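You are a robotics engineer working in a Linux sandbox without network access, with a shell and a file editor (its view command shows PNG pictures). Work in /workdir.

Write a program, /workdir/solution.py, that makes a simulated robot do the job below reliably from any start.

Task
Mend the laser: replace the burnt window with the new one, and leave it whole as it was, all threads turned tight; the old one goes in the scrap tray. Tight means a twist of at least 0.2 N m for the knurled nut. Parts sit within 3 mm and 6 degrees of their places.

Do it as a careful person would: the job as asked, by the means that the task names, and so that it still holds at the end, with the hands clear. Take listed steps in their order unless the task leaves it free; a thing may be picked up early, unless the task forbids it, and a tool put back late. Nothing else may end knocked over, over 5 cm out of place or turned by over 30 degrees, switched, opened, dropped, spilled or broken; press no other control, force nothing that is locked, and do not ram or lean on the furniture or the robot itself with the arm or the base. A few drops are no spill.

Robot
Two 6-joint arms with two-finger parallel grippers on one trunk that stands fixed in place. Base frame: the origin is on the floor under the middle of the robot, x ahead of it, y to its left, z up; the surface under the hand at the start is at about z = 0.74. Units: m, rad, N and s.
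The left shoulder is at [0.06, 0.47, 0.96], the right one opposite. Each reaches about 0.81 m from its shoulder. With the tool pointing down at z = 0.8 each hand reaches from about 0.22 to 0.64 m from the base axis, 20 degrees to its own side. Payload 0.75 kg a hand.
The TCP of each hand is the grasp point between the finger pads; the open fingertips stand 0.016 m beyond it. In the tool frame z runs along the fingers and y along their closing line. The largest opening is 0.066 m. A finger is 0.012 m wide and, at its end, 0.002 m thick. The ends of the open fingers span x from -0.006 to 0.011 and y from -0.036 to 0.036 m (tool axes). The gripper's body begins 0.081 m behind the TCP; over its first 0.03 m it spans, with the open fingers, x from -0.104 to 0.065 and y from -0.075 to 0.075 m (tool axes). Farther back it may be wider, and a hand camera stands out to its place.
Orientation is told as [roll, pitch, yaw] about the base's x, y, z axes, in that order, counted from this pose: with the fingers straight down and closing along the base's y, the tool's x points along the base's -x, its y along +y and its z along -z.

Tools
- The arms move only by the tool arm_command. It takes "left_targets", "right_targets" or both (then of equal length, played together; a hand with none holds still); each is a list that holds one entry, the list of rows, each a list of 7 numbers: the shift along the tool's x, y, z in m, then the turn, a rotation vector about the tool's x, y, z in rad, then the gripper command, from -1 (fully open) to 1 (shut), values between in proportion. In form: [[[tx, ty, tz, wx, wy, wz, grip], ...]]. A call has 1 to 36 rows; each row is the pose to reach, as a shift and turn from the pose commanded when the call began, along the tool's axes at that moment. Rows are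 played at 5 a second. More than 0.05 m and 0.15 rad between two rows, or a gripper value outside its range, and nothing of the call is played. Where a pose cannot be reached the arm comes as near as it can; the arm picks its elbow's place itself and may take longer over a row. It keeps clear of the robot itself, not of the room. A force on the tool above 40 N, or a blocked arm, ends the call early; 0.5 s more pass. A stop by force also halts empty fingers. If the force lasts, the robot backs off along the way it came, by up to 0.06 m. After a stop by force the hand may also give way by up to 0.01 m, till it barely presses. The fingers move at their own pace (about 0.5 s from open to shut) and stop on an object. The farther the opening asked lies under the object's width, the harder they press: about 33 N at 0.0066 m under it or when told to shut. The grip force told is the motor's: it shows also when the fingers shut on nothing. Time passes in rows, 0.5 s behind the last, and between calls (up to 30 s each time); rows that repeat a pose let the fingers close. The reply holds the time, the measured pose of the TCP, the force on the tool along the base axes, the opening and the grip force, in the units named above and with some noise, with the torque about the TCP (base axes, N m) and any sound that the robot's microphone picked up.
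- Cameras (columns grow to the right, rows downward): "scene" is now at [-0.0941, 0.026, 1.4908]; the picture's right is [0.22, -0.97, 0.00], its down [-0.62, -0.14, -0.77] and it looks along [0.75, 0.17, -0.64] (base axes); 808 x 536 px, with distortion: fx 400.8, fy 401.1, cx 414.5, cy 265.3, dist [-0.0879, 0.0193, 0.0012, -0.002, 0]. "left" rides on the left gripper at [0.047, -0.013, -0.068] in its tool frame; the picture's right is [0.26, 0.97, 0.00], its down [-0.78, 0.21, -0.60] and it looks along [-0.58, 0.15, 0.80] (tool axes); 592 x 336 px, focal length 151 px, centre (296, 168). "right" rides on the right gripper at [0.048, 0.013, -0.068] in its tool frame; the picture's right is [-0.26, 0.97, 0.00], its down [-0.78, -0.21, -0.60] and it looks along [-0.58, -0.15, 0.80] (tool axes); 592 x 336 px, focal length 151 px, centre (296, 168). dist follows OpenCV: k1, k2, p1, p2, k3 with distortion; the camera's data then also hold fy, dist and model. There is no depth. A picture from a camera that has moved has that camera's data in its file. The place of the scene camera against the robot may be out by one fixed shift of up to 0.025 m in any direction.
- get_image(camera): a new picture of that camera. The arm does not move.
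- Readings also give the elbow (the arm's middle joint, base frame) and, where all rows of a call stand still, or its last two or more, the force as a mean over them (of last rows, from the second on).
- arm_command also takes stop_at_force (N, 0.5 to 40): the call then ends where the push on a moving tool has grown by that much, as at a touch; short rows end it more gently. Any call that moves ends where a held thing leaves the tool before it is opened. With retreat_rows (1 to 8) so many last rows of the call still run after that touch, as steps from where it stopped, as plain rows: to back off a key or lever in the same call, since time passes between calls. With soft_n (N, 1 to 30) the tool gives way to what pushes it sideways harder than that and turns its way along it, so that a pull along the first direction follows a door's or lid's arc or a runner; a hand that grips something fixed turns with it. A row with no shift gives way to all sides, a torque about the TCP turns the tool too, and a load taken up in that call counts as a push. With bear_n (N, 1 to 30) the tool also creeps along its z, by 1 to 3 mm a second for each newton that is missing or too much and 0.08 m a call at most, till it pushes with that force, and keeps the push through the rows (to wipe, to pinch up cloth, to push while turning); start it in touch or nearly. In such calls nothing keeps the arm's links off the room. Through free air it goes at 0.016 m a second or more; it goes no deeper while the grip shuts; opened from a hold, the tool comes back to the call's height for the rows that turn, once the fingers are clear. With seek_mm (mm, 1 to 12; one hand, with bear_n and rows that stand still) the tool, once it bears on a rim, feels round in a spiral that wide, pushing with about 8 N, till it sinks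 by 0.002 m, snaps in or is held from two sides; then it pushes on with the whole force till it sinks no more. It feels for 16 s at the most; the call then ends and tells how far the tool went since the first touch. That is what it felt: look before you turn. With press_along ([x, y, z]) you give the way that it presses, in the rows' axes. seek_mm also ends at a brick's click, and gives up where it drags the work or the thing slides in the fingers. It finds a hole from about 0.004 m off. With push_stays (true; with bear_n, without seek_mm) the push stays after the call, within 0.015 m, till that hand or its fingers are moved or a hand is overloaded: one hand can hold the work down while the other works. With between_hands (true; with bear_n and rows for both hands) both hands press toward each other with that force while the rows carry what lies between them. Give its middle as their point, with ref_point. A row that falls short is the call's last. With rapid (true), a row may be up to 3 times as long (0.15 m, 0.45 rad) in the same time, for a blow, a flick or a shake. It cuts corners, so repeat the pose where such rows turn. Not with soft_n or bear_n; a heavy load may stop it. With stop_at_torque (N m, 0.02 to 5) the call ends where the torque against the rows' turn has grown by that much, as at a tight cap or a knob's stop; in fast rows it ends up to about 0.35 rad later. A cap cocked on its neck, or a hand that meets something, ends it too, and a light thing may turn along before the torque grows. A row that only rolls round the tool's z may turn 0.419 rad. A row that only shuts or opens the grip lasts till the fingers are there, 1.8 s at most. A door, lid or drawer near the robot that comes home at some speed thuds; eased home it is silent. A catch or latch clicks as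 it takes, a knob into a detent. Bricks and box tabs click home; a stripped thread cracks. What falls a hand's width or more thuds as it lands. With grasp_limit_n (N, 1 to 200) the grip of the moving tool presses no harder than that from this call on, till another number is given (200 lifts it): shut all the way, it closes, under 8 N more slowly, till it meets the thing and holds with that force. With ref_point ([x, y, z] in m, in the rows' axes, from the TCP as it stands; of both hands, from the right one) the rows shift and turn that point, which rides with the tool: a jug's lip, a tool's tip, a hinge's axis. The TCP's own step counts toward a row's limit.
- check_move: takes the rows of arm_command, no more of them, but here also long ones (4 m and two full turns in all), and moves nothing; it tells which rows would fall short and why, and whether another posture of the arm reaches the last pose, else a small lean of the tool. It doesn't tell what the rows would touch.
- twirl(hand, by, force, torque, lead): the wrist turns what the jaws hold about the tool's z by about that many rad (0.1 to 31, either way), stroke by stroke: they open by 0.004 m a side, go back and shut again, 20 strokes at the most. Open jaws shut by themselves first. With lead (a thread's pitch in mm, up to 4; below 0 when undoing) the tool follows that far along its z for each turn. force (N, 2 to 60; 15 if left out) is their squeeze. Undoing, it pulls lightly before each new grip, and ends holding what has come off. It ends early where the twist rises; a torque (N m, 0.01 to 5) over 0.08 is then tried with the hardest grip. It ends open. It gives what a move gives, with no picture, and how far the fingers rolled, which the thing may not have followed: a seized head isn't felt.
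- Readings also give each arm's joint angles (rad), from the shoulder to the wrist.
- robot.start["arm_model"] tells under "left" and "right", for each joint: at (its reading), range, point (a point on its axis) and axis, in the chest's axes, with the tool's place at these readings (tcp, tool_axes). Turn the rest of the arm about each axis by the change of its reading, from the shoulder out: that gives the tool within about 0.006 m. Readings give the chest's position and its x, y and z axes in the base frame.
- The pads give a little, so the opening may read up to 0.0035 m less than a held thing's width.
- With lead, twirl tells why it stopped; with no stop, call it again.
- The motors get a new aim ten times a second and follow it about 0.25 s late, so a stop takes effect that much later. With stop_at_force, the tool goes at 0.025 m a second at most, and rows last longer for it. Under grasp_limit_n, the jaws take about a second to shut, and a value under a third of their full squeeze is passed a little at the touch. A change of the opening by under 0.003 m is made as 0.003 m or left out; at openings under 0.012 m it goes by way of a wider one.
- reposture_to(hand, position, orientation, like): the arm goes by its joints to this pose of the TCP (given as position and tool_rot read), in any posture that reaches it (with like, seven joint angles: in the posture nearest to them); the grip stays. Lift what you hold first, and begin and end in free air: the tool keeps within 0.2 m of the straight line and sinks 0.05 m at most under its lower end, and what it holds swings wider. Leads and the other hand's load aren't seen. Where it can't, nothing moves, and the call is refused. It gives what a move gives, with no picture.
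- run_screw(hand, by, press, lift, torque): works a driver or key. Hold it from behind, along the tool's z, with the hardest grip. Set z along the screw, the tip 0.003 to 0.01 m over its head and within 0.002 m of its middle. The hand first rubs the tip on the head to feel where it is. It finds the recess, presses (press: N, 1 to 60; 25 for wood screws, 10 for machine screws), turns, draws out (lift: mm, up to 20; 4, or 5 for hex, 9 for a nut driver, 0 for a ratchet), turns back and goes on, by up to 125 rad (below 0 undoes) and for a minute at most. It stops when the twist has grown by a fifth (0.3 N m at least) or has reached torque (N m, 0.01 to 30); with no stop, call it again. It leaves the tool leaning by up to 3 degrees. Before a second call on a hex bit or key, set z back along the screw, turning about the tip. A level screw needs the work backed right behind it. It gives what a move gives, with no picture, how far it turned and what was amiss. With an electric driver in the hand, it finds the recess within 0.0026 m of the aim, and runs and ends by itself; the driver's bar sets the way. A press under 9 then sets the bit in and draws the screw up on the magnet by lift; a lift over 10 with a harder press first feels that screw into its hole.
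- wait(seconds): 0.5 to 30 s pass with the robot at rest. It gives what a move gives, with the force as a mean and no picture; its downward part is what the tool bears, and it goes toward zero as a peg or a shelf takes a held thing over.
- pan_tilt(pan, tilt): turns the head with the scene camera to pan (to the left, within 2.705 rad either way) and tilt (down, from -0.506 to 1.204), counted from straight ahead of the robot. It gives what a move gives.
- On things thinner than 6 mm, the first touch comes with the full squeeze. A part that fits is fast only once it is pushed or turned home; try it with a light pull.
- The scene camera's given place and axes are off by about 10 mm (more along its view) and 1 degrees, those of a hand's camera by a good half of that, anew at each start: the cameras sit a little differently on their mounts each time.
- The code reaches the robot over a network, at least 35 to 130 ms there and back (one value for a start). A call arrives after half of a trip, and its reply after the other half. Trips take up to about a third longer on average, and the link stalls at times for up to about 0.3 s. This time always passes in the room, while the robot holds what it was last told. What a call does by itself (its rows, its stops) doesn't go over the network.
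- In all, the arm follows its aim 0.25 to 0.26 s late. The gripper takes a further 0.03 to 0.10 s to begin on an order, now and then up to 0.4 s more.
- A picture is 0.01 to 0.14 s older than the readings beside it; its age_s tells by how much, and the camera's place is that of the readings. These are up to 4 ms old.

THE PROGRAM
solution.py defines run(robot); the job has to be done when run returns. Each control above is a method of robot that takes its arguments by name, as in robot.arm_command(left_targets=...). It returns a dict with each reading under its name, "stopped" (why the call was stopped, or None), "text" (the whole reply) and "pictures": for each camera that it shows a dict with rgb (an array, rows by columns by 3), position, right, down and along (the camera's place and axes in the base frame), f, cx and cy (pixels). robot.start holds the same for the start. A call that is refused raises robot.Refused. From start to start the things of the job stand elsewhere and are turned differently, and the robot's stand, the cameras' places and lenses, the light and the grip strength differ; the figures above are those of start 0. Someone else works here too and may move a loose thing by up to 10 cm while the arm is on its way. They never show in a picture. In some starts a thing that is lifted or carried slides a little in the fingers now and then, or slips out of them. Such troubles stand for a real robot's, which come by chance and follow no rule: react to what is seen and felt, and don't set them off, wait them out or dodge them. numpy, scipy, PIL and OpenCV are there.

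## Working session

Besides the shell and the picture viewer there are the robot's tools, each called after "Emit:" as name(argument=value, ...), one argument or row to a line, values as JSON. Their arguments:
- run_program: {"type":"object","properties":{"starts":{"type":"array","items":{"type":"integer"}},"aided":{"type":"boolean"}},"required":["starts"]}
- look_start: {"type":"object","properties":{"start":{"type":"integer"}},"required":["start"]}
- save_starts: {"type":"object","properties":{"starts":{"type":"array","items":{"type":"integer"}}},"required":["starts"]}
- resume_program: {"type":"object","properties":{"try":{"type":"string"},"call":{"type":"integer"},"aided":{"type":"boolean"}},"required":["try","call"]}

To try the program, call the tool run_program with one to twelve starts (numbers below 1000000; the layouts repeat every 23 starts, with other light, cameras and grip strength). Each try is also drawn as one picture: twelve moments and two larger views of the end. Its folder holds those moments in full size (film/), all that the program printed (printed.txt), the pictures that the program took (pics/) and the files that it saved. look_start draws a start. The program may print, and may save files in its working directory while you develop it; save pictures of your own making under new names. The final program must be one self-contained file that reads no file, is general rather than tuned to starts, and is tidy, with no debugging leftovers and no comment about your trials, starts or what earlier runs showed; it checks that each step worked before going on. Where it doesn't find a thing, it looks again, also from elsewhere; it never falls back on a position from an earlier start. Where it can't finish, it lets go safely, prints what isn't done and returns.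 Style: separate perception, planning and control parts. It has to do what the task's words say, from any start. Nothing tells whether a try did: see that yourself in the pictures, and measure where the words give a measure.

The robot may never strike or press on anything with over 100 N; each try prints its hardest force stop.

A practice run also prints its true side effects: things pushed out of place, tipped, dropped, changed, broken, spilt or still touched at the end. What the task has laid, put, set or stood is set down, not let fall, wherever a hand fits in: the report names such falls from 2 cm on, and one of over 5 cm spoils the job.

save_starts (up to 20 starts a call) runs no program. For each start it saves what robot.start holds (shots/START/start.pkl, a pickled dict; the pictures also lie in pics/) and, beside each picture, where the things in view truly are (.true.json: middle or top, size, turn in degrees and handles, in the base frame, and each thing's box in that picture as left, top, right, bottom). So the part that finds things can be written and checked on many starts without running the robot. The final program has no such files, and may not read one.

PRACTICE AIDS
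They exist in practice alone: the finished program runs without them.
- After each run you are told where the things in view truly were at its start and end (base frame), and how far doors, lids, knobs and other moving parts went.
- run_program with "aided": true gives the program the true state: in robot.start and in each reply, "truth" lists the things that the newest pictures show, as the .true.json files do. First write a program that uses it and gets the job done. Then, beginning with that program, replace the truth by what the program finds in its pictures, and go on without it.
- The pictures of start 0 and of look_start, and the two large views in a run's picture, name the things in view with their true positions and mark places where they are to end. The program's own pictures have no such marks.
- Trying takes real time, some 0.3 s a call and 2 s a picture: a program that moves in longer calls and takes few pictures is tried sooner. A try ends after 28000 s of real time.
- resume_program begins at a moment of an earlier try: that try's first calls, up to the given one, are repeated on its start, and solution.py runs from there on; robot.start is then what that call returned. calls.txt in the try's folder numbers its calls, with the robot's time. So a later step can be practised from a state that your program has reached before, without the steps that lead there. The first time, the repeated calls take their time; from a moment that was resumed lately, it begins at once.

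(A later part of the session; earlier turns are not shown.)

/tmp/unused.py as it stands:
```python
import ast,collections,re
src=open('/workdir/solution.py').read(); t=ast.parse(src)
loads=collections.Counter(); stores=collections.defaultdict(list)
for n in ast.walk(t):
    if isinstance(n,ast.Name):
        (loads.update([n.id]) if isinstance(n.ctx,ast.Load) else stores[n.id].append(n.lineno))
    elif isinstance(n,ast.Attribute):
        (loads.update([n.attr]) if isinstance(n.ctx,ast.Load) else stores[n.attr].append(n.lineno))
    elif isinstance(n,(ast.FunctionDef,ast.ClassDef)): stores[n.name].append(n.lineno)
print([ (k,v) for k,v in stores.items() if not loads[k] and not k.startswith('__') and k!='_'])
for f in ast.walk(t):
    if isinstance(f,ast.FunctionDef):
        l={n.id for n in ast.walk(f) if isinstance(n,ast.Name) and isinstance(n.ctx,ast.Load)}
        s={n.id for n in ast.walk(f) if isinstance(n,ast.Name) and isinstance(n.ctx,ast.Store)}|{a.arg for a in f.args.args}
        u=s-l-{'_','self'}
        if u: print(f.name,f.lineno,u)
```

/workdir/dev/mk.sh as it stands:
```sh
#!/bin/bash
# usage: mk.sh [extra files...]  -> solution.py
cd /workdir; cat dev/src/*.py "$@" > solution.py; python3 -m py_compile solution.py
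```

```bash
cd /workdir; cat runs/067_start453/printed.txt | tail -30; echo; dev/mk.sh dev/dbg.py runs/067_start453/state09_315.py dev/dbg2.py; wc -l solution.py
```

```text
Could not yet take off the nozzle: it slipped out of the fingers.
Could not yet take off the nozzle: no hand can get at the nozzle.
Could not yet take off the nozzle: no hand can get at the nozzle.
Could not yet take off the nozzle: no hand can get at the nozzle.
Could not yet take off the nozzle: no hand can get at the nozzle.
Could not yet take off the nozzle: no hand can get at the nozzle.
Could not yet take off the nozzle: no hand can get at the nozzle.
Stopped: no hand can get at the nozzle. Not done: take off the nozzle; take off the air jet block; put the burnt window into the scrap tray; put on the new window; put on the air jet block; put on the nozzle; screw the left nut tight; screw the right nut tight; leave the burnt window in the scrap tray.

2628 solution.py
```

```bash
cd /workdir; cat dev/src/h_job.py
```

```text
# ======================================================================
# The job
# ======================================================================

class Job:
    """Takes the steps in their order, and takes one again when it has not worked out."""

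    TRIES = 8

    def __init__(self, robot):
        self.robot, self.bench, self.scout = robot, Bench(), Scout(robot)
        self.hands = [Hand(robot, side, self.bench) for side in ("left", "right")]
        bench = self.bench
        self.steps = [
            ("lay the new window ready", self.lay_ready, bench.new),
            *((f"take off the {part.name}", self.take_off, part) for part in (*bench.nuts, bench.nozzle, bench.block)),
            ("put the burnt window into the scrap tray", self.scrap, bench.burnt),
            *((f"put on the {part.name}", self.put_on, part) for part in (bench.new, bench.block, bench.nozzle)),
            *((f"screw the {nut.name} tight", self.screw_on, nut) for nut in bench.nuts),
            ("leave the burnt window in the scrap tray", self.check_scrap, bench.burnt)]

    def run(self):
        try:
            self.prepare()
            while self.steps:
                self.persist(*self.steps[0])
                self.steps.pop(0)
            print("The laser is mended, and the burnt window lies in the scrap tray.")
        except Exception as trouble:  # Whatever it is, the hands still have to let go safely.
            print(f"Stopped: {trouble}. Not done: " + "; ".join(step[0] for step in self.steps) + ".")
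        for hand in self.hands:
            self.clear_away(hand)

    # ---- knowing where things are

    def prepare(self):
        bench = self.bench
        for hand in self.hands:
            hand.arm.anchor()
            hand.rest()
        bench.place_laser(self.scout.find_laser(bench.laser_things(), bench.nozzle.seat))
        first = self.fitter(bench.nozzle)
        for hand in sorted(self.hands, key=lambda hand: hand is first):
            hand.calibrate()
            self.alone(hand).get_bearings()
        shift = pose((*-first.arm.offset[:2], 0))
        bench.place_laser(shift @ bench.laser)
        self.scout.error = shift @ self.scout.error
        for hand in self.hands:
            hand.arm.believe(shift @ hand.arm.tool)
        for part in (bench.tray, bench.new):
            self.search(part)

    def survey(self):
        for hand in self.hands:
            hand.rest()
        view = self.scout.view()
        self.bench.bare = Overview(view).bare_table()
        return view

    def hand_views(self, part, P, heights):
        """Views of a place from the empty hands, the nearer one first."""
        for hand in self.nearest_first(P):
            for T in () if hand.load else self.bench.hovers(hand.arm, part, P, heights):
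                yield self.alone(hand).look_from(T)

    def views(self, part, last):
        """The hands' views of the last known place of a part, and of those hidden from the scene camera."""
        x, y = self.bench.laser[:2, 3]
        places = [last[:2, 3], (0.26, 0.15), (0.26, -0.15),
                  (x + 0.07, y - 0.12), (x + 0.07, y + 0.13), (0.4, 0.42), (0.4, -0.42)]
        for P in sorted((pose((*place, TABLE_Z)) for place in places), key=lambda P: apart(P, last)):
            yield from itertools.islice(self.hand_views(part, P, (0.2, 0.26)), 1)

    def inspect(self, part, guess):
        """How surely a part lies near a guess, in whatever way, and its pose. A nut has to show in two views."""
        bench, views, fits, best = self.bench, [], [], (0.0, None)
        for view in itertools.islice(self.hand_views(part, guess, (0.1, 0.15, 0.22)), 3):
            view.screens += bench.things(part)
            views.append(view)
            found = fit_fallen(view, part, guess, bench.laser, bench.flats(part))
            fits += [(score, bench.supported(T)) for score, T in found if not bench.is_taken(part, T)]
            best = max(((agreement(views, T) if part.kind is NUT else score, T) for score, T in fits),
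                       key=lambda fit: fit[0], default=best)
            if best[0] > 0.74 and len(views) > (part.kind is NUT):
                break
        return best

    def search(self, part, last=None):
        """Finds out where a part lies; one that was lost over the laser may lie on top of that."""
        bench, inspected = self.bench, []
        heights = (0, bench.stack, STUD_TOP) if last is not None and apart(last, bench.laser) < 0.12 else (0,)
        last, scene, best = bench.laser if last is None else last, self.survey(), (0.5, None)
        for view in itertools.chain([scene], self.views(part, last)):
            earlier = part.without if view is scene else None
            for guess, trust in suspects(view, earlier, part, bench.things(part, bench.tray), heights, last):
                in_the_air = guess[2, 3] > TABLE_Z and apart(guess, bench.laser) > 0.075
                known = trust < 1 and any(np.linalg.norm(gap(guess, other)[0]) < 0.02 for other in inspected)
                if in_the_air or known or unchanged(scene, part.without, part, guess, 0.1 if view is scene else 0.7):
                    continue
                score, seen = self.inspect(part, guess) if trust < 1 else (0.0, guess)
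                failures = sum(apart(guess, tool) < 0.04 for tool in part.tried)
                best = max(best, (score + trust - 0.03 * failures, seen), key=lambda fit: fit[0])
                inspected.append(guess)
                if best[0] > 0.72:
                    break
            if best[0] > 0.6:
                break
        if best[1] is None:
            raise Trouble(f"the {part.name} is nowhere to be seen")
        part.pose = best[1]

    # ---- who does what

    def nearest_first(self, P):
        return sorted(self.hands, key=lambda hand: hand.arm.chain.radius(P) - 0.02 * hand.sign)

    def fitter(self, part):
        """The hand that is nearest to a part's seat."""
        return self.nearest_first(self.bench.seat(part))[0]

    def alone(self, hand):
        for other in self.hands:
            if other is not hand:
                other.rest()
        return hand

    def holder(self, part):
        return next((hand for hand in self.hands if hand.load is part), None)

    def laser_grip(self, part, P):
        """A grip on a part at P with which its fitter can also put it on the studs."""
        return next(self.bench.grips(self.fitter(part).arm, part, P, self.bench.suits_laser), None)

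    def any_grip(self, part, P, suits=lambda part, grip: True):
        """A hand that can get at a part at P, and its grip: the nearer one, unless the other turns a nut farther."""
        choices = [(hand, grip) for hand in self.nearest_first(P)
                   for grip in itertools.islice(self.bench.grips(hand.arm, part, P, suits), 1)]
        return min(choices, key=lambda choice: round(least_tilt(part.kind, choice[1])), default=None)

    def ways_out(self, part):
        """Ways to get a part out of a tight place: a hand, its move and the plan for that."""
        bench = self.bench
        for hand in self.nearest_first(part.pose):
            if part.kind is NUT:
                attitude = resting(NUT, turn_of(part.pose[:3, :3]))
                for grip in itertools.islice(bench.pinches(hand.arm, part), 1):
                    yield from ((hand, Hand.shunt, grip, spot) for spot in self.parking(hand, part, grip, attitude))
            elif on_edge(part.pose):
                yield from ((hand, Hand.topple, *plan) for plan in bench.topples(hand.arm, part))
            else:
                for press, shift in bench.drags(hand.arm, part):
                    if self.any_grip(part, shifted(part.pose, 0.7 * shift)):
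                        yield hand, Hand.drag, press, shift

    def draw_out(self, part):
        """Moves a nut, pushes a plate over or draws it aside, so that a hand can get at it; False if none can."""
        for hand, move, *plan in self.ways_out(part):
            move(self.alone(hand), part, *plan)
            self.search(part, part.pose)
            return True
        return False

    def make_room(self, part):
        """Puts a neighbour of a part elsewhere; False if there is none that can be moved."""
        for other in self.bench.beside(part):
            if self.any_grip(other, other.pose) or next(self.ways_out(other), None):
                self.persist(f"move the {other.name} out of the way", self.move, other)
                return True
        return False

    def get_hold(self, part):
        """The hand that holds a part, after picking it up if need be."""
        for _ in range(6):
            if self.holder(part):
                return self.holder(part)
            choice, remedies = self.any_grip(part, part.pose), [self.draw_out, self.make_room]
            if part.kind is not NUT and on_edge(part.pose):
                remedies.reverse()  # It needs room to fall.
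            if choice:
                self.alone(choice[0]).pick(part, choice[1])
            elif not any(remedy(part) for remedy in remedies):
                raise Trouble(f"no hand can get at the {part.name}")
        raise Trouble(f"no hand gets a hold of the {part.name}")

    def reserved(self):
        """The spots that the heavy plates will need when they come off."""
        bench, taken = self.bench, []
        for plate in (plate for plate in (bench.nozzle, bench.block) if plate.seated):
            fitter = self.fitter(plate)
            spots = bench.spots(fitter.arm, plate, plate_grip(plate.kind, fitter.sign), taken)
            taken = taken + [(plate.half, spot) for spot in itertools.islice(spots, 1)]
        return taken

    def leads_on(self, part, P):
        """Whether its fitter can take a part from P, or the next grip there turns a fallen nut a stage farther."""
        def turns(_, grip):
            return least_tilt(NUT, grip) < tilt_of(P) - 0.9
        if upright(P):
            return self.laser_grip(part, P) is not None
        return self.any_grip(part, P, turns) is not None and turns(part, self.any_grip(part, P)[1])

    def parking(self, hand, part, grip, attitude):
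        """Spots where a hand can put a part down in an attitude, and from which the job can go on."""
        for reserved in (self.reserved(), []):
            for spot in self.bench.spots(hand.arm, part, grip, reserved, self.fitter(part) is not hand, attitude):
                if self.leads_on(part, settled(spot)):
                    yield spot

    def park(self, hand):
        """Sets a hand's load down on the table, as upright as it can."""
        part, grip = hand.load, hand.laying_grip
        for attitude in ways_down(part.kind, grip):
            for spot in self.parking(hand, part, grip, attitude):
                return hand.lay(spot)
        raise Trouble(f"there is no room for the {part.name}")

    def move(self, part):
        """Takes a loose part to a spot with room around it."""
        self.park(self.get_hold(part))
        if not upright(part.pose):
            self.search(part, part.pose)

    def is_ready(self, part):
        return self.bench.on_table(part) and self.laser_grip(part, part.pose) is not None

    def make_ready(self, part):
        """Moves a loose part by way of the table until its fitter can take it."""
        for _ in range(5):
            if not self.holder(part) and self.is_ready(part):
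                return
            self.move(part)
        raise Trouble(f"the {part.name} lies awkwardly")

    def fetch(self, part):
        """Gets a loose part into the hand that fits it."""
        fitter = self.fitter(part)
        for _ in range(4):
            if fitter.load is not part or not self.bench.suits_laser(part, inverse(fitter.hold)):
                self.make_ready(part)
                self.alone(fitter).pick(part, self.laser_grip(part, part.pose))
            if fitter.load is part:
                part.without = self.scout.view()
                return fitter
        raise Trouble(f"the fingers have no room at the {part.name}")

    # ---- the steps

    def lay_ready(self, part):
        """Moves a part within reach of its fitter, unless the whole laser is still in the way."""
        if self.holder(part) or self.any_grip(part, part.pose):
            self.make_ready(part)
        self.survey()

    def take_off(self, part):
        if part.seated:
            part.without, hand = self.scout.view(), self.alone(self.fitter(part))
            hand.unscrew(part) if part.kind is NUT else hand.lift_off(part)
        self.make_ready(part)

    def scrap(self, part):
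        """Lays a part in the tray. One that has fallen into it is laid down anew, if the fingers fit in."""
        if part.seated:
            part.fell = False
            self.alone(self.fitter(part)).lift_off(part)
        outside = self.holder(part) or not self.bench.in_tray(part)
        if outside or part.fell and len(part.tried) < 3 and self.any_grip(part, part.pose):
            self.get_hold(part).lay_in_tray()

    def put_on(self, part):
        if not part.seated:
            self.fetch(part).put_on()

    def screw_on(self, nut):
        if not nut.seated:
            self.fetch(nut).start_nut()
        twist = self.alone(self.fitter(nut)).tighten(nut)
        print(f"The {nut.name} is tight at {twist:.2f} N m.")

    def check_scrap(self, part):
        if not self.holder(part):
            self.search(self.bench.tray)
            self.search(part, part.pose)
        self.scrap(part)

    # ---- when a step has not worked out

    def persist(self, name, step, part):
        for attempt in range(self.TRIES):
            try:
                if attempt:
                    self.recover(part)
                return step(part)
            except (Trouble, self.robot.Refused) as trouble:
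                if attempt == self.TRIES - 1:
                    raise
                print(f"Could not yet {name}: {trouble}.")

    def recover(self, part):
        """Gets the hands into free air and finds out where the part is now."""
        bench, hand = self.bench, self.holder(part)
        if hand and hand.holds():
            if apart(hand.arm.tool @ hand.hold, bench.seat(part)) < 0.01 and part.kind is not NUT:
                hand.slide_off()
            part.seated, part.pose = False, None
            if apart(hand.arm.tool, bench.laser) > 0.1:
                self.search(bench.tray)
            return
        last, part.fell = (hand.arm.tool, True) if hand else (part.pose, part.fell)
        for hand in self.hands:
            hand.let_go()
            hand.rise()
        if last is None or apart(last, bench.laser) < 0.1:
            part.seated = self.alone(self.fitter(part)).sees_seated(part)
        if part.seated:
            part.pose = bench.seat(part)
        else:
            part.pose = last
            self.search(bench.tray)
            self.search(part, last)
            scene = self.survey()
            for other in bench.loose(part, bench.tray):
                if apart(other.pose, part.pose) < 0.2 and not unchanged(scene, part.without, other, other.pose):
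                    with suppress(Trouble):
                        self.search(other, other.pose)

    def clear_away(self, hand):
        """Sets down whatever is still held, and takes the hand away."""
        for move in (lambda: hand.holds() and self.park(hand), hand.let_go, hand.rest):
            try:
                move()
            except Exception as trouble:
                print(f"While clearing away: {trouble}.")


def run(robot):
    Job(robot).run()
```

Emit:
resume_program(
  try="067_start453",
  call=315,
)

```text
start 453: the program ran to its end; ended at 1692 s after 576 calls; force stops 1, the hardest at 40 N; side effects: none; picture: runs/069_start453/film.png
truly, at the start (base frame, m): new window middle [0.305, -0.217, 0.746], turned -38.0 degrees; air jet block middle [0.443, 0.01, 0.84], turned -90.0 degrees; copper nozzle middle [0.443, 0.01, 0.865], turned -90.0 degrees; knurled nut middle [0.443, 0.058, 0.868], turned -90.0 degrees; knurled nut middle [0.443, -0.038, 0.868], turned -90.0 degrees; burnt window middle [0.443, 0.01, 0.826], turned -90.0 degrees; scrap tray top [0.448, 0.28, 0.744], turned -90.0 degrees; scrap tray middle [0.448, 0.28, 0.755], turned -90.0 degrees; clean pad middle [0.428, -0.24, 0.742], turned -90.0 degrees
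truly, at the end (base frame, m): new window middle [0.444, 0.009, 0.826], turned -90.0 degrees; air jet block middle [0.444, 0.009, 0.84], turned -90.0 degrees; copper nozzle middle [0.444, 0.009, 0.865], turned -90.0 degrees; knurled nut middle [0.443, 0.058, 0.868], turned 28.0 degrees; knurled nut middle [0.443, -0.038, 0.868], turned 12.0 degrees; burnt window middle [0.451, 0.281, 0.75], turned -89.0 degrees; scrap tray top [0.448, 0.28, 0.744], turned -90.0 degrees; scrap tray middle [0.448, 0.28, 0.755], turned -90.0 degrees; clean pad middle [0.428, -0.24, 0.742], turned -90.0 degrees
Could not yet take off the nozzle: resumed.
Could not yet take off the nozzle: there is no room for the nozzle.
Could not yet put on the nozzle: the left arm did not get through.
The left nut is tight at 0.44 N m.
The right nut is tight at 0.47 N m.
The laser is mended, and the burnt window lies in the scrap tray.
```

```bash
cd /workdir; grep -n -i -E "room|through|stop|move|Could" runs/069_start453/log.txt | head -60; wc -l runs/069_start453/log.txt
```

```text
4:PRINT Could not yet take off the nozzle: resumed.
324:PRINT Could not yet take off the nozzle: there is no room for the nozzle.
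668:#283 t1168 arm l 12r [  23.7   -4.7 -107.7] g1.00  p[ 261.9 -114.4  812.6] r[-0.9  9.2 87.9] F[ 3.2 -6.   0.5] T[25. 12.  0.] w44.0 gf32.8 stopped in row 7 (left hand): the force on the tool passed its limit at 40 N (the readings are from after the stop); the commanded pose is now the measured one 
669:!! TROUBLE in put_on: the left arm did not get through
670:PRINT Could not yet put on the nozzle: the left arm did not get through.
850:#380 t1333 arm l 16r [ 0.1  0.  -0. ] g1.00 {'stop_at_torque': 0.15} p[438.7  47.1 883.7] r[   3.8    2.8 -136.4] F[-15.7  16.3   0.4] T[-43.  -2.   7.] w24.2 gf33.0  
855:#384 t1341 arm l 16r [ 0.1  0.  -0. ] g1.00 {'stop_at_torque': 0.15} p[438.8  46.7 884.5] r[   3.9    2.7 -136.2] F[ 5.  -6.7  7.9] T[14. 40.  9.] w24.2 gf33.4  
862:#390 t1352 arm l 16r [ 0.1  0.  -0. ] g1.00 {'stop_at_torque': 0.15} p[439.5  47.3 885.9] r[   2.9    2.9 -137.4] F[-3.  3.  0.] T[43. 12.  6.] w24.2 gf32.8  
867:#394 t1361 arm l 16r [ 0.1  0.  -0. ] g1.00 {'stop_at_torque': 0.15} p[438.6  46.7 883.7] r[   2.9    2.8 -137. ] F[-11.5  11.4  -2.8] T[-32. -20.   2.] w24.2 gf33.2  
872:#398 t1370 arm l 16r [ 0.1  0.  -0. ] g1.00 {'stop_at_torque': 0.15} p[438.5  46.9 883.1] r[   2.9    2.8 -137.4] F[-10.6  12.6  -1.5] T[-34. -41.   3.] w24.2 gf33.4  
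877:#402 t1378 arm l 16r [ 0.1  0.  -0. ] g1.00 {'stop_at_torque': 0.15} p[439.1  47.  882.1] r[   2.8    2.8 -137.2] F[-7.1  6.3 -0.2] T[ -4. -29.   3.] w24.2 gf33.3  
883:#407 t1388 arm l 16r [ 0.1  0.  -0. ] g1.00 {'stop_at_torque': 0.15} p[438.9  46.4 884.5] r[   2.9    3.1 -136.4] F[ 5.7 -6.9  4.4] T[ 6. -2.  3.] w24.5 gf32.9  
888:#411 t1397 arm l 16r [ 0.1  0.  -0. ] g1.00 {'stop_at_torque': 0.15} p[440.4  47.9 885.1] r[   2.8    3.1 -136.4] F[ 6.5 -6.8  3.3] T[49. 36.  9.] w24.5 gf33.2  
894:#416 t1406 arm l 16r [ 0.1  0.  -0. ] g1.00 {'stop_at_torque': 0.15} p[439.2  47.1 884.5] r[   3.2    2.8 -136.7] F[-8.8 10.2  0.4] T[ -9. -34.   2.] w24.8 gf33.5  
900:#421 t1416 arm l 16r [ 0.1  0.  -0. ] g1.00 {'stop_at_torque': 0.15} p[439.5  47.9 882.7] r[   3.5    2.9 -136.5] F[-13.9  14.5  -0.9] T[-26. -38.   2.] w24.8 gf33.1  
905:#425 t1426 arm l 16r [ 0.1  0.  -0. ] g1.00 {'stop_at_torque': 0.15} p[439.2  47.2 883.2] r[   3.5    2.9 -136.5] F[-13.6  15.   -1.8] T[-16. -37.   1.] w24.5 gf33.3  
911:#430 t1433 arm l 16r [ 0.1  0.  -0. ] g1.00 {'stop_at_torque': 0.15} p[439.1  47.4 879.1] r[-0.7 -4.5  1.3] F[-3.3  4.   0.3] T[-34. -27. -25.] w24.5 gf33.4 stopped in row 5 (left hand): the torque grew by the amount asked; the commanded pose is now the measured one 
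1015:#489 t1538 arm r 16r [ 0.2 -0.1 -0. ] g1.00 {'stop_at_torque': 0.15} p[444.8 -42.1 886.9] r[ -1.4  -1.  -43.5] F[-18.3 -20.2  -1. ] T[ -5. -34.   7.] w24.2 gf33.0  
1021:#494 t1548 arm r 16r [ 0.2 -0.1 -0. ] g1.00 {'stop_at_torque': 0.15} p[444.2 -41.6 888.6] r[ -1.9  -0.6 -43.1] F[16.3 20.4  8. ] T[-27.  31.   4.] w24.2 gf33.2  
1026:#498 t1556 arm r 16r [ 0.2 -0.1 -0. ] g1.00 {'stop_at_torque': 0.15} p[444.1 -41.2 888.1] r[ -2.1  -0.5 -43. ] F[-7.2 -5.1 -0.7] T[ 6. 20.  6.] w24.2 gf33.0  
1034:#505 t1567 arm r 16r [ 0.2 -0.1 -0. ] g1.00 {'stop_at_torque': 0.15} p[443.9 -40.9 887.9] r[ -2.   -0.9 -43. ] F[-21.1 -21.   -1.7] T[ 40. -40.   5.] w24.5 gf32.9  
1039:#509 t1576 arm r 16r [ 0.2 -0.1 -0. ] g1.00 {'stop_at_torque': 0.15} p[443.8 -40.9 886.9] r[ -2.   -0.7 -43.3] F[15.3 19.1  7.9] T[-8. 41.  0.] w24.5 gf32.6  
1044:#513 t1585 arm r 16r [ 0.2 -0.1 -0. ] g1.00 {'stop_at_torque': 0.15} p[443.5 -40.7 887.3] r[ -2.1  -0.8 -43.2] F[-10.8 -10.6  -0.1] T[ 8. 20.  3.] w24.8 gf33.0  
1051:#519 t1595 arm r 16r [ 0.2 -0.1 -0. ] g1.00 {'stop_at_torque': 0.15} p[443.6 -40.8 885.9] r[ -2.   -0.7 -43.1] F[-8.4 -7.4  0.7] T[ 1. 15.  5.] w24.8 gf32.8  
1056:#523 t1604 arm r 16r [ 0.2 -0.1 -0. ] g1.00 {'stop_at_torque': 0.15} p[443.5 -40.3 886.8] r[ -2.1  -0.7 -43.2] F[-3.9 -2.7 -0.2] T[-20.  36.  -1.] w24.5 gf33.2  
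1066:#532 t1618 arm r 16r [ 0.2 -0.1 -0. ] g1.00 {'stop_at_torque': 0.15} p[443.9 -40.8 882.9] r[ -2.3  -0.6 -42.8] F[-20.3 -22.6  -9. ] T[ 38. -24.   3.] w24.2 gf33.6  
1074:#539 t1629 arm r 16r [ 0.2 -0.1 -0. ] g1.00 {'stop_at_torque': 0.15} p[444.1 -40.9 883.5] r[ -2.3  -0.9 -43.2] F[ 8.1 10.1  0.7] T[-16.  44.   2.] w24.2 gf32.5  
1083:#547 t1641 arm r 16r [ 0.2 -0.1 -0. ] g1.00 {'stop_at_torque': 0.15} p[444.3 -41.3 885.5] r[ -2.5  -0.7 -43.1] F[-4.9 -4.3 -0.9] T[ 7. 29.  4.] w24.2 gf33.2  
1089:#552 t1650 arm r 16r [ 0.2 -0.1 -0. ] g1.00 {'stop_at_torque': 0.15} p[444.7 -43.6 883.6] r[-0.2  3.1 63.2] F[15.4 18.   6.9] T[-38.   6. -24.] w24.2 gf33.3 stopped in row 7 (right hand): the torque grew by the amount asked; the commanded pose is now the measured one 
1128 runs/069_start453/log.txt
```

View /workdir/runs/069_start453/film.png

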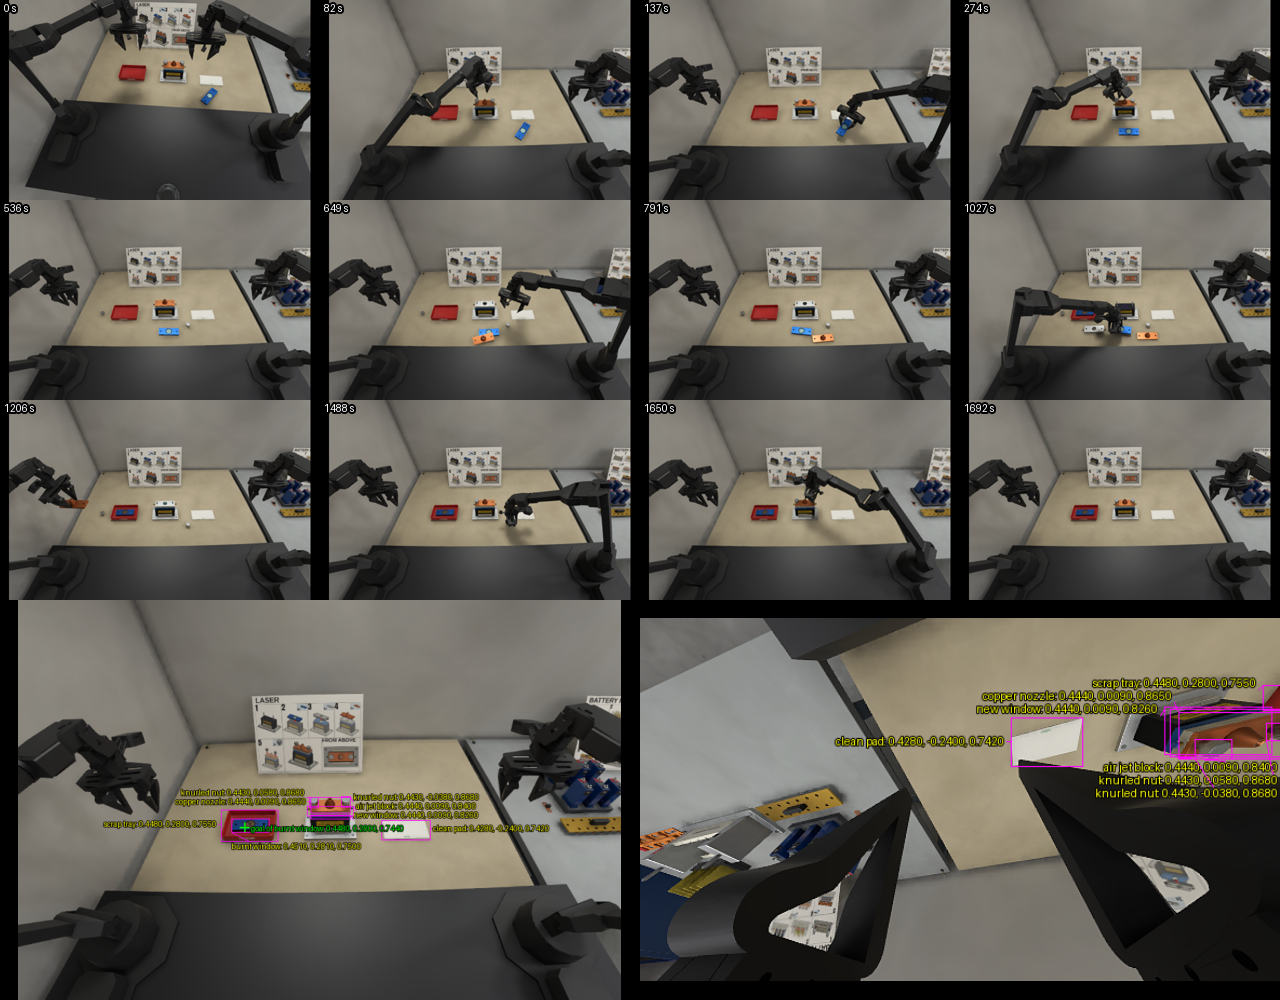

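```bash
cd /workdir; grep -v -E "^#" runs/069_start453/log.txt | sed -n 1,330p | cut -c1-170 | grep -v -E "^\s*(fit|look|reach|settle)" | head -150
```

```text
== STEP take off the nozzle t=586 real=359
PRINT Could not yet take off the nozzle: resumed.
-- RECOVER state09_3
  sight True twist [0.7 4.6 0.6] offset [ 1.9 -4.6  1.5]
  seated False
= search scrap tray [444.5 262.  740. ] [0.  0.  1.5] []
= search nozzle [257.1   6.4 740. ] [ 0.   0.  13.9] []
= search new window [296.8 -26.9 740. ] [0. 0. 2.] []
  sight True twist [ 2.2 -0.2  4. ] offset [ -3.8 -11.1  -0.4]
  sight True twist [ 2.3 -0.   4.2] offset [ -2.2 -11.4  -1.5]
  sight True twist [ 2.4 -0.   3.8] offset [ -3.7 -10.5   1.5]
= inspect [ 345. -147.  740.] [0. 0. 0.] -> 0.74 [ 341.2 -146.1  740.4] [ 0.  -0.2  0. ] []
= search right nut [ 341.2 -146.1  740.4] [ 0.  -0.2  0. ] []
  found [253.9   9.8 741.4] [-2.6 -3.4 13.5] []
  found [254.3   9.4 744.6] [ -2.2 -11.8  13. ] []
  touch 5.0 1
= drag left done in 13
= inspect [279.  15. 740.] [  0.   0. -80.] -> 0.00 None []
= inspect [207.  18. 740.] [ 0.  0. 80.] -> 0.82 [248.3  16.  734.3] [-1.5  0.1  3.9] []
= search nozzle [248.3  16.  734.3] [-1.5  0.1  3.9] []
  found [253.4  13.9 740.6] [-0.8 -0.7  3.6] []
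  found [252.3  13.7 741.8] [ 0.2 -0.3  3.9] []
  touch -0.8 2
= drag right done in 11
= search nozzle [ 259.2 -108.6  740. ] [0.  0.  4.3] []
  found [ 256.1 -107.7  741.2] [0.4 1.4 5.3] []
  found [ 256.8 -108.4  741. ] [0.6 1.7 5.2] []
  grip 43.7 [ 0.2 -0.9 -0.1] 2
  held [ 257.8 -107.2  761.7] [0.6 1.3 5.5] in [ 2.8 -0.  18.2] []
= pick right done in 10
PRINT Could not yet take off the nozzle: there is no room for the nozzle.
-- RECOVER state09_92
= search scrap tray [445.1 267.9 740. ] [ 0.   0.  -0.2] []
  held [ 271.3 -138.1  771.8] [ 0.5 -0.4  0.6] in [ 2.7  0.1 17.9] []
  touch 1.4 2
  found [ 271.  -135.4  741.6] [0.7 1.5 0.5] []
= lay right done in 9
== STEP take off the air jet block t=851 real=563
  sight True twist [0.6 4.7 0.6] offset [ 1.8 -4.3  2. ]
  sight True twist [0.5 4.7 0.9] offset [ 1.7 -5.   2.3]
  grip 43.4 [0.8 0.2 0.8] 9
  held [439.4  -4.6 833.1] [ 0.5 -0.2  0.4] in [ 2.1 -0.  19.4] []
  held [439.4  -4.6 885.5] [-0.1  0.1  0.5] in [ 2.1 -0.1 19.2] []
= lift_off left done in 24
  held [322.  196.3 774.1] [-0.6 -0.4 -0.3] in [ 2.2  0.  19.4] []
  touch 0.2 2
  found [322.3 195.9 740.1] [ 1.1 -0.3  0.4] []
= lay left done in 14
== STEP put the burnt window into the scrap tray t=931 real=615
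  sight True twist [0.7 4.6 0.6] offset [ 1.5 -4.7  2.2]
  sight True twist [0.5 4.6 1. ] offset [ 1.8 -4.9  1.5]
  grip 43.4 [-0.5 -0.2  0.1] 2
  held [440.9  -4.1 819.8] [ 0.1 -0.3  0.3] in [ 1.8 -0.2 20.8] []
  held [440.7  -6.  882.7] [-0.4 -0.3  0.4] in [ 1.8 -0.  21. ] []
= lift_off left done in 17
  held [451.1 263.9 801.8] [-0.7 -0.3 -0.3] in [ 1.9  0.1 20.9] []
  tray True [445.9 279.9 734.8] [ 0.4 -0.  -0.1]
  held [447.5 276.2 776.8] [-0.2 -0.  -0.5] in [ 2.2 -0.  20.4] []
  touch 0.2 2
  found [449.2 278.4 743.8] [1.6 0.1 0.5] []
= lay left done in 8
= lay_in_tray left done in 16
== STEP put on the new window t=998 real=659
  found [304.8  16.3 739.6] [ 0.6 -0.7 -8.2] []
  found [304.7  18.1 739.6] [-0.6 -0.4 -8.2] []
  grip 43.4 [ 0.2 -0.4 -0.3] 5
  held [305.1  20.8 757.8] [-0.2 -0.6 -8.3] in [ 1.4  0.  20.5] []
= pick left done in 15
  held [404.8  -4.5 896.6] [0.  0.2 0.4] in [ 1.4  0.  20.6] []
  held [404.6  -5.3 886.4] [-0.7 -0.   0.1] in [ 1.4  0.1 20.6] []
  sight True twist [0.7 4.3 1.1] offset [ 2.2 -5.2  1.5]
  toseat [-35.1  -0.8  66.4] tilt 0.6
  held [422.6  -5.2 878.6] [-0.3  0.1  0.2] in [ 1.4  0.1 20.7] []
  sight True twist [0.7 4.5 1.1] offset [ 2.1 -5.   1.5]
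  toseat [-17.7  -0.4  58.6] tilt 0.4
  held [440.7  -4.9 873.8] [-0.2 -0.2  0.4] in [ 1.4  0.1 20.6] []
  sight False twist [0.7 4.5 1.1] offset [ 2.1 -5.   1.5]
  toseat [ 0.5 -0.3 53.8] tilt 0.3
  held [439.5  -3.8 855.3] [0.  0.1 0.5] in [ 1.4  0.  20.5] []
  held [439.6  -3.4 821.3] [ 0.3 -0.   0.1] in [ 1.4 -0.1 20.6] []
  touch -0.3 2
  sight True twist [0.7 4.7 0.5] offset [ 1.5 -4.8  3.1]
  seated True
```

```bash
cd /workdir; sed -n 650,700p runs/069_start453/log.txt | cut -c1-230
```

```text
   fit 0.75 101 [-0.   0.1  0. ] [-4.2 -2.6 -0.5]
#274 t1155 arm l 12r [ 2.7  7.1 48.9] g-0.80  p[ 268.3 -120.   787.3] r[-4.5 16.6 87.4] F[-4.4 15.   0.8] T[-25. -12.   1.] w60.1 gf0.0  
  settle True 0 [-1.3  1.9 -2.6] [0.5 0.3 0. ] st 0.567
#275 image left
   fit 0.89 156 [-0.5  0.  -0.3] [-0.3  1.6 -0.4]
  found [ 267.8 -137.7  741.3] [-1.7  0.6 -1. ] []
#276 t1159 arm l 14r [-3.   2.9 30.6] g-0.80  p[ 267.4 -125.   754.4] r[-4.4 16.5 87.2] F[-0.1  2.7 -0.2] T[ 0. -6.  0.] w60.1 gf0.0  
#277 t1160 arm l 1r [-0.6 -0.4 -1.2] g-0.80  p[ 266.3 -124.4  754.7] r[-4.1 16.2 87.3] F[-4.2 12.1 -0.7] T[-31.  -7.   1.] w60.1 gf0.0  
  settle True 1 [ 0.1 -0.1  0.6] [-0.4 -0.  -0. ] st 0.572
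#278 t1161 arm l 2r [0. 0. 0.] g1.00  p[ 266.4 -124.4  754.8] r[-4.1 16.2 87.3] F[-0.4  0.4  0.4] T[ 15. -15.  -2.] w44.0 gf33.5  
  grip 44.0 [ 0.  -0.1  0.5] 3
#279 t1164 arm l 7r [ 12.   -5.6 -29.3] g1.00  p[ 267.9 -123.2  773.8] r[-3.7 14.  87.4] F[-4.4 12.6 -5.7] T[-27.  -6.  -4.] w44.0 gf32.6  
#280 image left
   fit 0.80 151 [-0.  -0.1 -0. ] [-0.   0.9 -0.3]
  held [ 269.1 -134.9  759.7] [ 0.5  0.8 -1.2] in [ 2.3  0.  18. ] []
= pick left done in 11
#281 image scene
#282 t1166 arm l 6r [  6.5   0.6 -23.9] g1.00  p[ 266.6 -125.9  805.4] r[-2.7 12.8 87.6] F[-5.6 17.7 -4.1] T[-26.  -2.   1.] w44.0 gf32.7  
#283 t1168 arm l 12r [  23.7   -4.7 -107.7] g1.00  p[ 261.9 -114.4  812.6] r[-0.9  9.2 87.9] F[ 3.2 -6.   0.5] T[25. 12.  0.] w44.0 gf32.8 stopped in row 7 (left hand): the force on the tool passed its limit at 40 N (the readings 
!! TROUBLE in put_on: the left arm did not get through
PRINT Could not yet put on the nozzle: the left arm did not get through.
#284 t1169 arm l 1r [0. 0. 0.] g1.00  p[ 261.9 -114.5  812. ] r[-0.9  9.1 87.9] F[ 1.9 -5.3 -1.1] T[23. 15.  4.] w44.0 gf32.8  
-- RECOVER state04_284
#285 t1171 arm l 8r [  9.8   0.5 -38.8] g1.00  p[ 259.2 -114.3  834.9] r[-0.1  8.5 87.5] F[-4.1 10.7 -7.7] T[-22. -22.   0.] w44.0 gf33.0  
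#286 t1173 arm l 7r [ 11.1  -2.2 -80.5] g1.00  p[ 261.3 -115.2  932.9] r[-1.4 11.1 87.5] F[-5.2 11.4 -4.3] T[-22. -20.   4.] w44.0 gf33.2  
#287 t1176 arm l 9r [-88.7  38.1 -21.4] g1.00  p[227.  -22.7 916.1] r[ 10.2 -16.9  87.1] F[  6.6 -19.7  -4.1] T[25. -8.  0.] w44.0 gf33.2  
#288 t1178 arm l 9r [-27.9  13.6 -41.9] g1.00  p[220.7  -7.8 977.2] r[  9.6 -15.5  86.9] F[  4.8 -11.4  -1.6] T[13. 11. -7.] w44.0 gf33.5  
#289 t1180 arm l 6r [ 21.1 -14.4  47.7] g1.00  p[226.  -15.1 918.9] r[  9.4 -15.9  87.4] F[  9.1 -22.7  -2.3] T[24. 15. -1.] w44.0 gf33.1  
#290 t1183 arm l 9r [-30.4  16.2 -49.5] g1.00  p[219.    2.3 975.3] r[  9.3 -15.8  87.4] F[  8.5 -24.4   1.3] T[24. 12. -2.] w44.0 gf33.4  
#291 t1185 arm l 6r [ 19.8 -12.5  56. ] g1.00  p[222.1  -3.5 921.9] r[  8.9 -15.   87.6] F[  5.  -13.2  -1.5] T[19. 12.  4.] w44.0 gf33.3  
#292 t1187 arm l 9r [-28.7  16.1 -49.9] g1.00  p[215.3  11.9 972.5] r[  9.2 -15.6  87.5] F[ -1.9   5.8 -10.9] T[-31. -14.   3.] w44.0 gf33.3  
#293 t1189 arm l 6r [ 13.8 -10.8  53.8] g1.00  p[216.1  12.7 918.3] r[  9.2 -15.6  87.5] F[  6.5 -19.3  -3.5] T[18. 12.  2.] w44.0 gf33.4  
#294 t1192 arm l 9r [-27.8  16.  -48.8] g1.00  p[209.9  26.4 972.5] r[  9.2 -15.7  87.5] F[  7.2 -21.3  -1.6] T[33.  3. -4.] w44.0 gf32.9  
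#295 t1193 arm l 6r [10.6 -9.6 56.4] g1.00  p[209.6  30.8 919.2] r[  9.2 -15.6  87.2] F[  5.9 -16.   -3.1] T[22.  8.  4.] w44.0 gf33.5  
#296 t1196 arm l 10r [-27.   14.6 -47.5] g1.00  p[204.1  45.3 972. ] r[  9.2 -15.6  87.4] F[ -0.7   6.3 -10.7] T[-32.  -5.  -1.] w44.0 gf32.9  
#297 t1198 arm l 6r [ 8.1 -6.4 59.5] g1.00  p[201.7  52.2 915.6] r[  9.2 -15.2  87.1] F[  5.1 -13.   -3.2] T[27.  2.  0.] w44.0 gf33.1  
#298 t1204 arm l 28r [-397.2  -61.3  -45.4] g1.00  p[ 284.4  426.8 1050.3] r[-1.5 11.  87.5] F[-3.3  0.7 -6.5] T[22. 19. -5.] w44.0 gf33.0  
#299 image scene
   fit 0.59 150 [-2.2  3.  -0.3] [-4.4  1.6 -3.2]
= search scrap tray [444.8 268.  740. ] [ 0.   0.  -0.3] []
#300 image scene
#301 t1212 arm l 29r [ 386.7 -126.9  209.5] g1.00  p[401.4   4.7 910.7] r[-4.4 14.4 88.3] F[ 5.  -6.8 -2.8] T[26.  2. -3.] w44.0 gf33.0  
#302 image left
   fit 0.85 153 [0.1 0.  0.1] [-0.   0.  -1.9]
  held [403.1  -6.8 893.3] [0.1 0.3 0.4] in [ 1.8  0.1 19.9] []
#303 t1214 arm l 1r [-3.9 -0.5  8.9] g1.00  p[401.4   5.1 904. ] r[-4.6 14.6 88.1] F[ 4.8 -7.4 -1.1] T[32. 10. -4.] w44.0 gf33.2  
  settle True 0 [ 2.   1.7 -0.7] [ 0.1 -0.1  0.1] st 0.545
#304 image left
   fit 0.84 153 [-0.  0. -0.] [ 0.  0. -0.]
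  held [403.1  -6.4 886.6] [-0.1  0.2  0.3] in [ 1.8  0.  19.9] []
   fit 0.74 69 [-0.2  0.1 -0. ] [ 0.2 -0.8 -0.1]
```

```bash
cd /workdir; dev/mk.sh; wc -l solution.py; awk 'length>120' solution.py | wc -l; python3 /tmp/unused.py; grep -n -i -E "truth|open\(|pickle|debug|TODO|start [0-9]|trial" solution.py | head; cp solution.py dev/solution_070.py; rm -rf dev/src_070; cp -r dev/src dev/src_070
```

```text
2500 solution.py
0
[]
marks 138 {'eye'}
marks 166 {'eye'}
marks 215 {'eye'}
swollen 218 {'margin'}
hides 221 {'eye'}
523:        trials = [self._refine(start, (2.5, 1.8, 1.2)) for start in self._starts(tries)]
524:        trials = [trial for trial in trials if trial]
525:        best = trials and self._refine(max(trials, key=self._merit)[0], (1.2, 0.9, 0.8))
533:    def _merit(self, trial):
534:        return trial[1] - 0.004 * ((trial[0] / self.doubt) ** 2).sum()
```

```bash
cd /workdir; sed -n 512,540p solution.py
```

```text
    standard deviations of those three turns and three shifts. Afterwards
    motion is the correction found, score the share of marks that met an edge
    and count the number of marks in sight.
    """

    NOISE_PX = 2.0

    def __init__(self, view, things, pivot, doubt, tries=4):
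        self.view, self.things, self.pivot = view, things, pivot
        self.doubt = np.array(doubt, float)
        self.motion, self.score, self.count = np.eye(4), 0.0, 0
        trials = [self._refine(start, (2.5, 1.8, 1.2)) for start in self._starts(tries)]
        trials = [trial for trial in trials if trial]
        best = trials and self._refine(max(trials, key=self._merit)[0], (1.2, 0.9, 0.8))
        if best:
            change, self.score, self.count = best
            self.motion = self._motion(change)

    def _motion(self, change):
        return self.pivot @ pose(change[3:], turn(change[:3])) @ inverse(self.pivot)

    def _merit(self, trial):
        return trial[1] - 0.004 * ((trial[0] / self.doubt) ** 2).sum()

    def _marks(self, change):
        motion = self._motion(change)
        return self.view.marks([(shape, motion @ T) for shape, T in self.things])

    def _starts(self, tries):
```

```bash
cd /workdir; sed -i 's/trials = \[self._refine(start/fits = [self._refine(start/; s/trials = \[trial for trial in trials if trial\]/fits = [fit for fit in fits if fit]/; s/best = trials and self._refine(max(trials,/best = fits and self._refine(max(fits,/; s/def _merit(self, trial):/def _merit(self, fit):/; s/return trial\[1\] - 0.004 \* ((trial\[0\]/return fit[1] - 0.004 * ((fit[0]/' dev/src/c_view.py; dev/mk.sh; diff solution.py dev/solution_070.py; grep -c trial solution.py; cp solution.py dev/solution_070.py; rm -rf dev/src_070; cp -r dev/src dev/src_070
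```

```text
523,525c523,525
<         fits = [self._refine(start, (2.5, 1.8, 1.2)) for start in self._starts(tries)]
<         fits = [fit for fit in fits if fit]
<         best = fits and self._refine(max(fits, key=self._merit)[0], (1.2, 0.9, 0.8))
---
>         trials = [self._refine(start, (2.5, 1.8, 1.2)) for start in self._starts(tries)]
>         trials = [trial for trial in trials if trial]
>         best = trials and self._refine(max(trials, key=self._merit)[0], (1.2, 0.9, 0.8))
533,534c533,534
<     def _merit(self, fit):
<         return fit[1] - 0.004 * ((fit[0] / self.doubt) ** 2).sum()
---
>     def _merit(self, trial):
>         return trial[1] - 0.004 * ((trial[0] / self.doubt) ** 2).sum()
0
```

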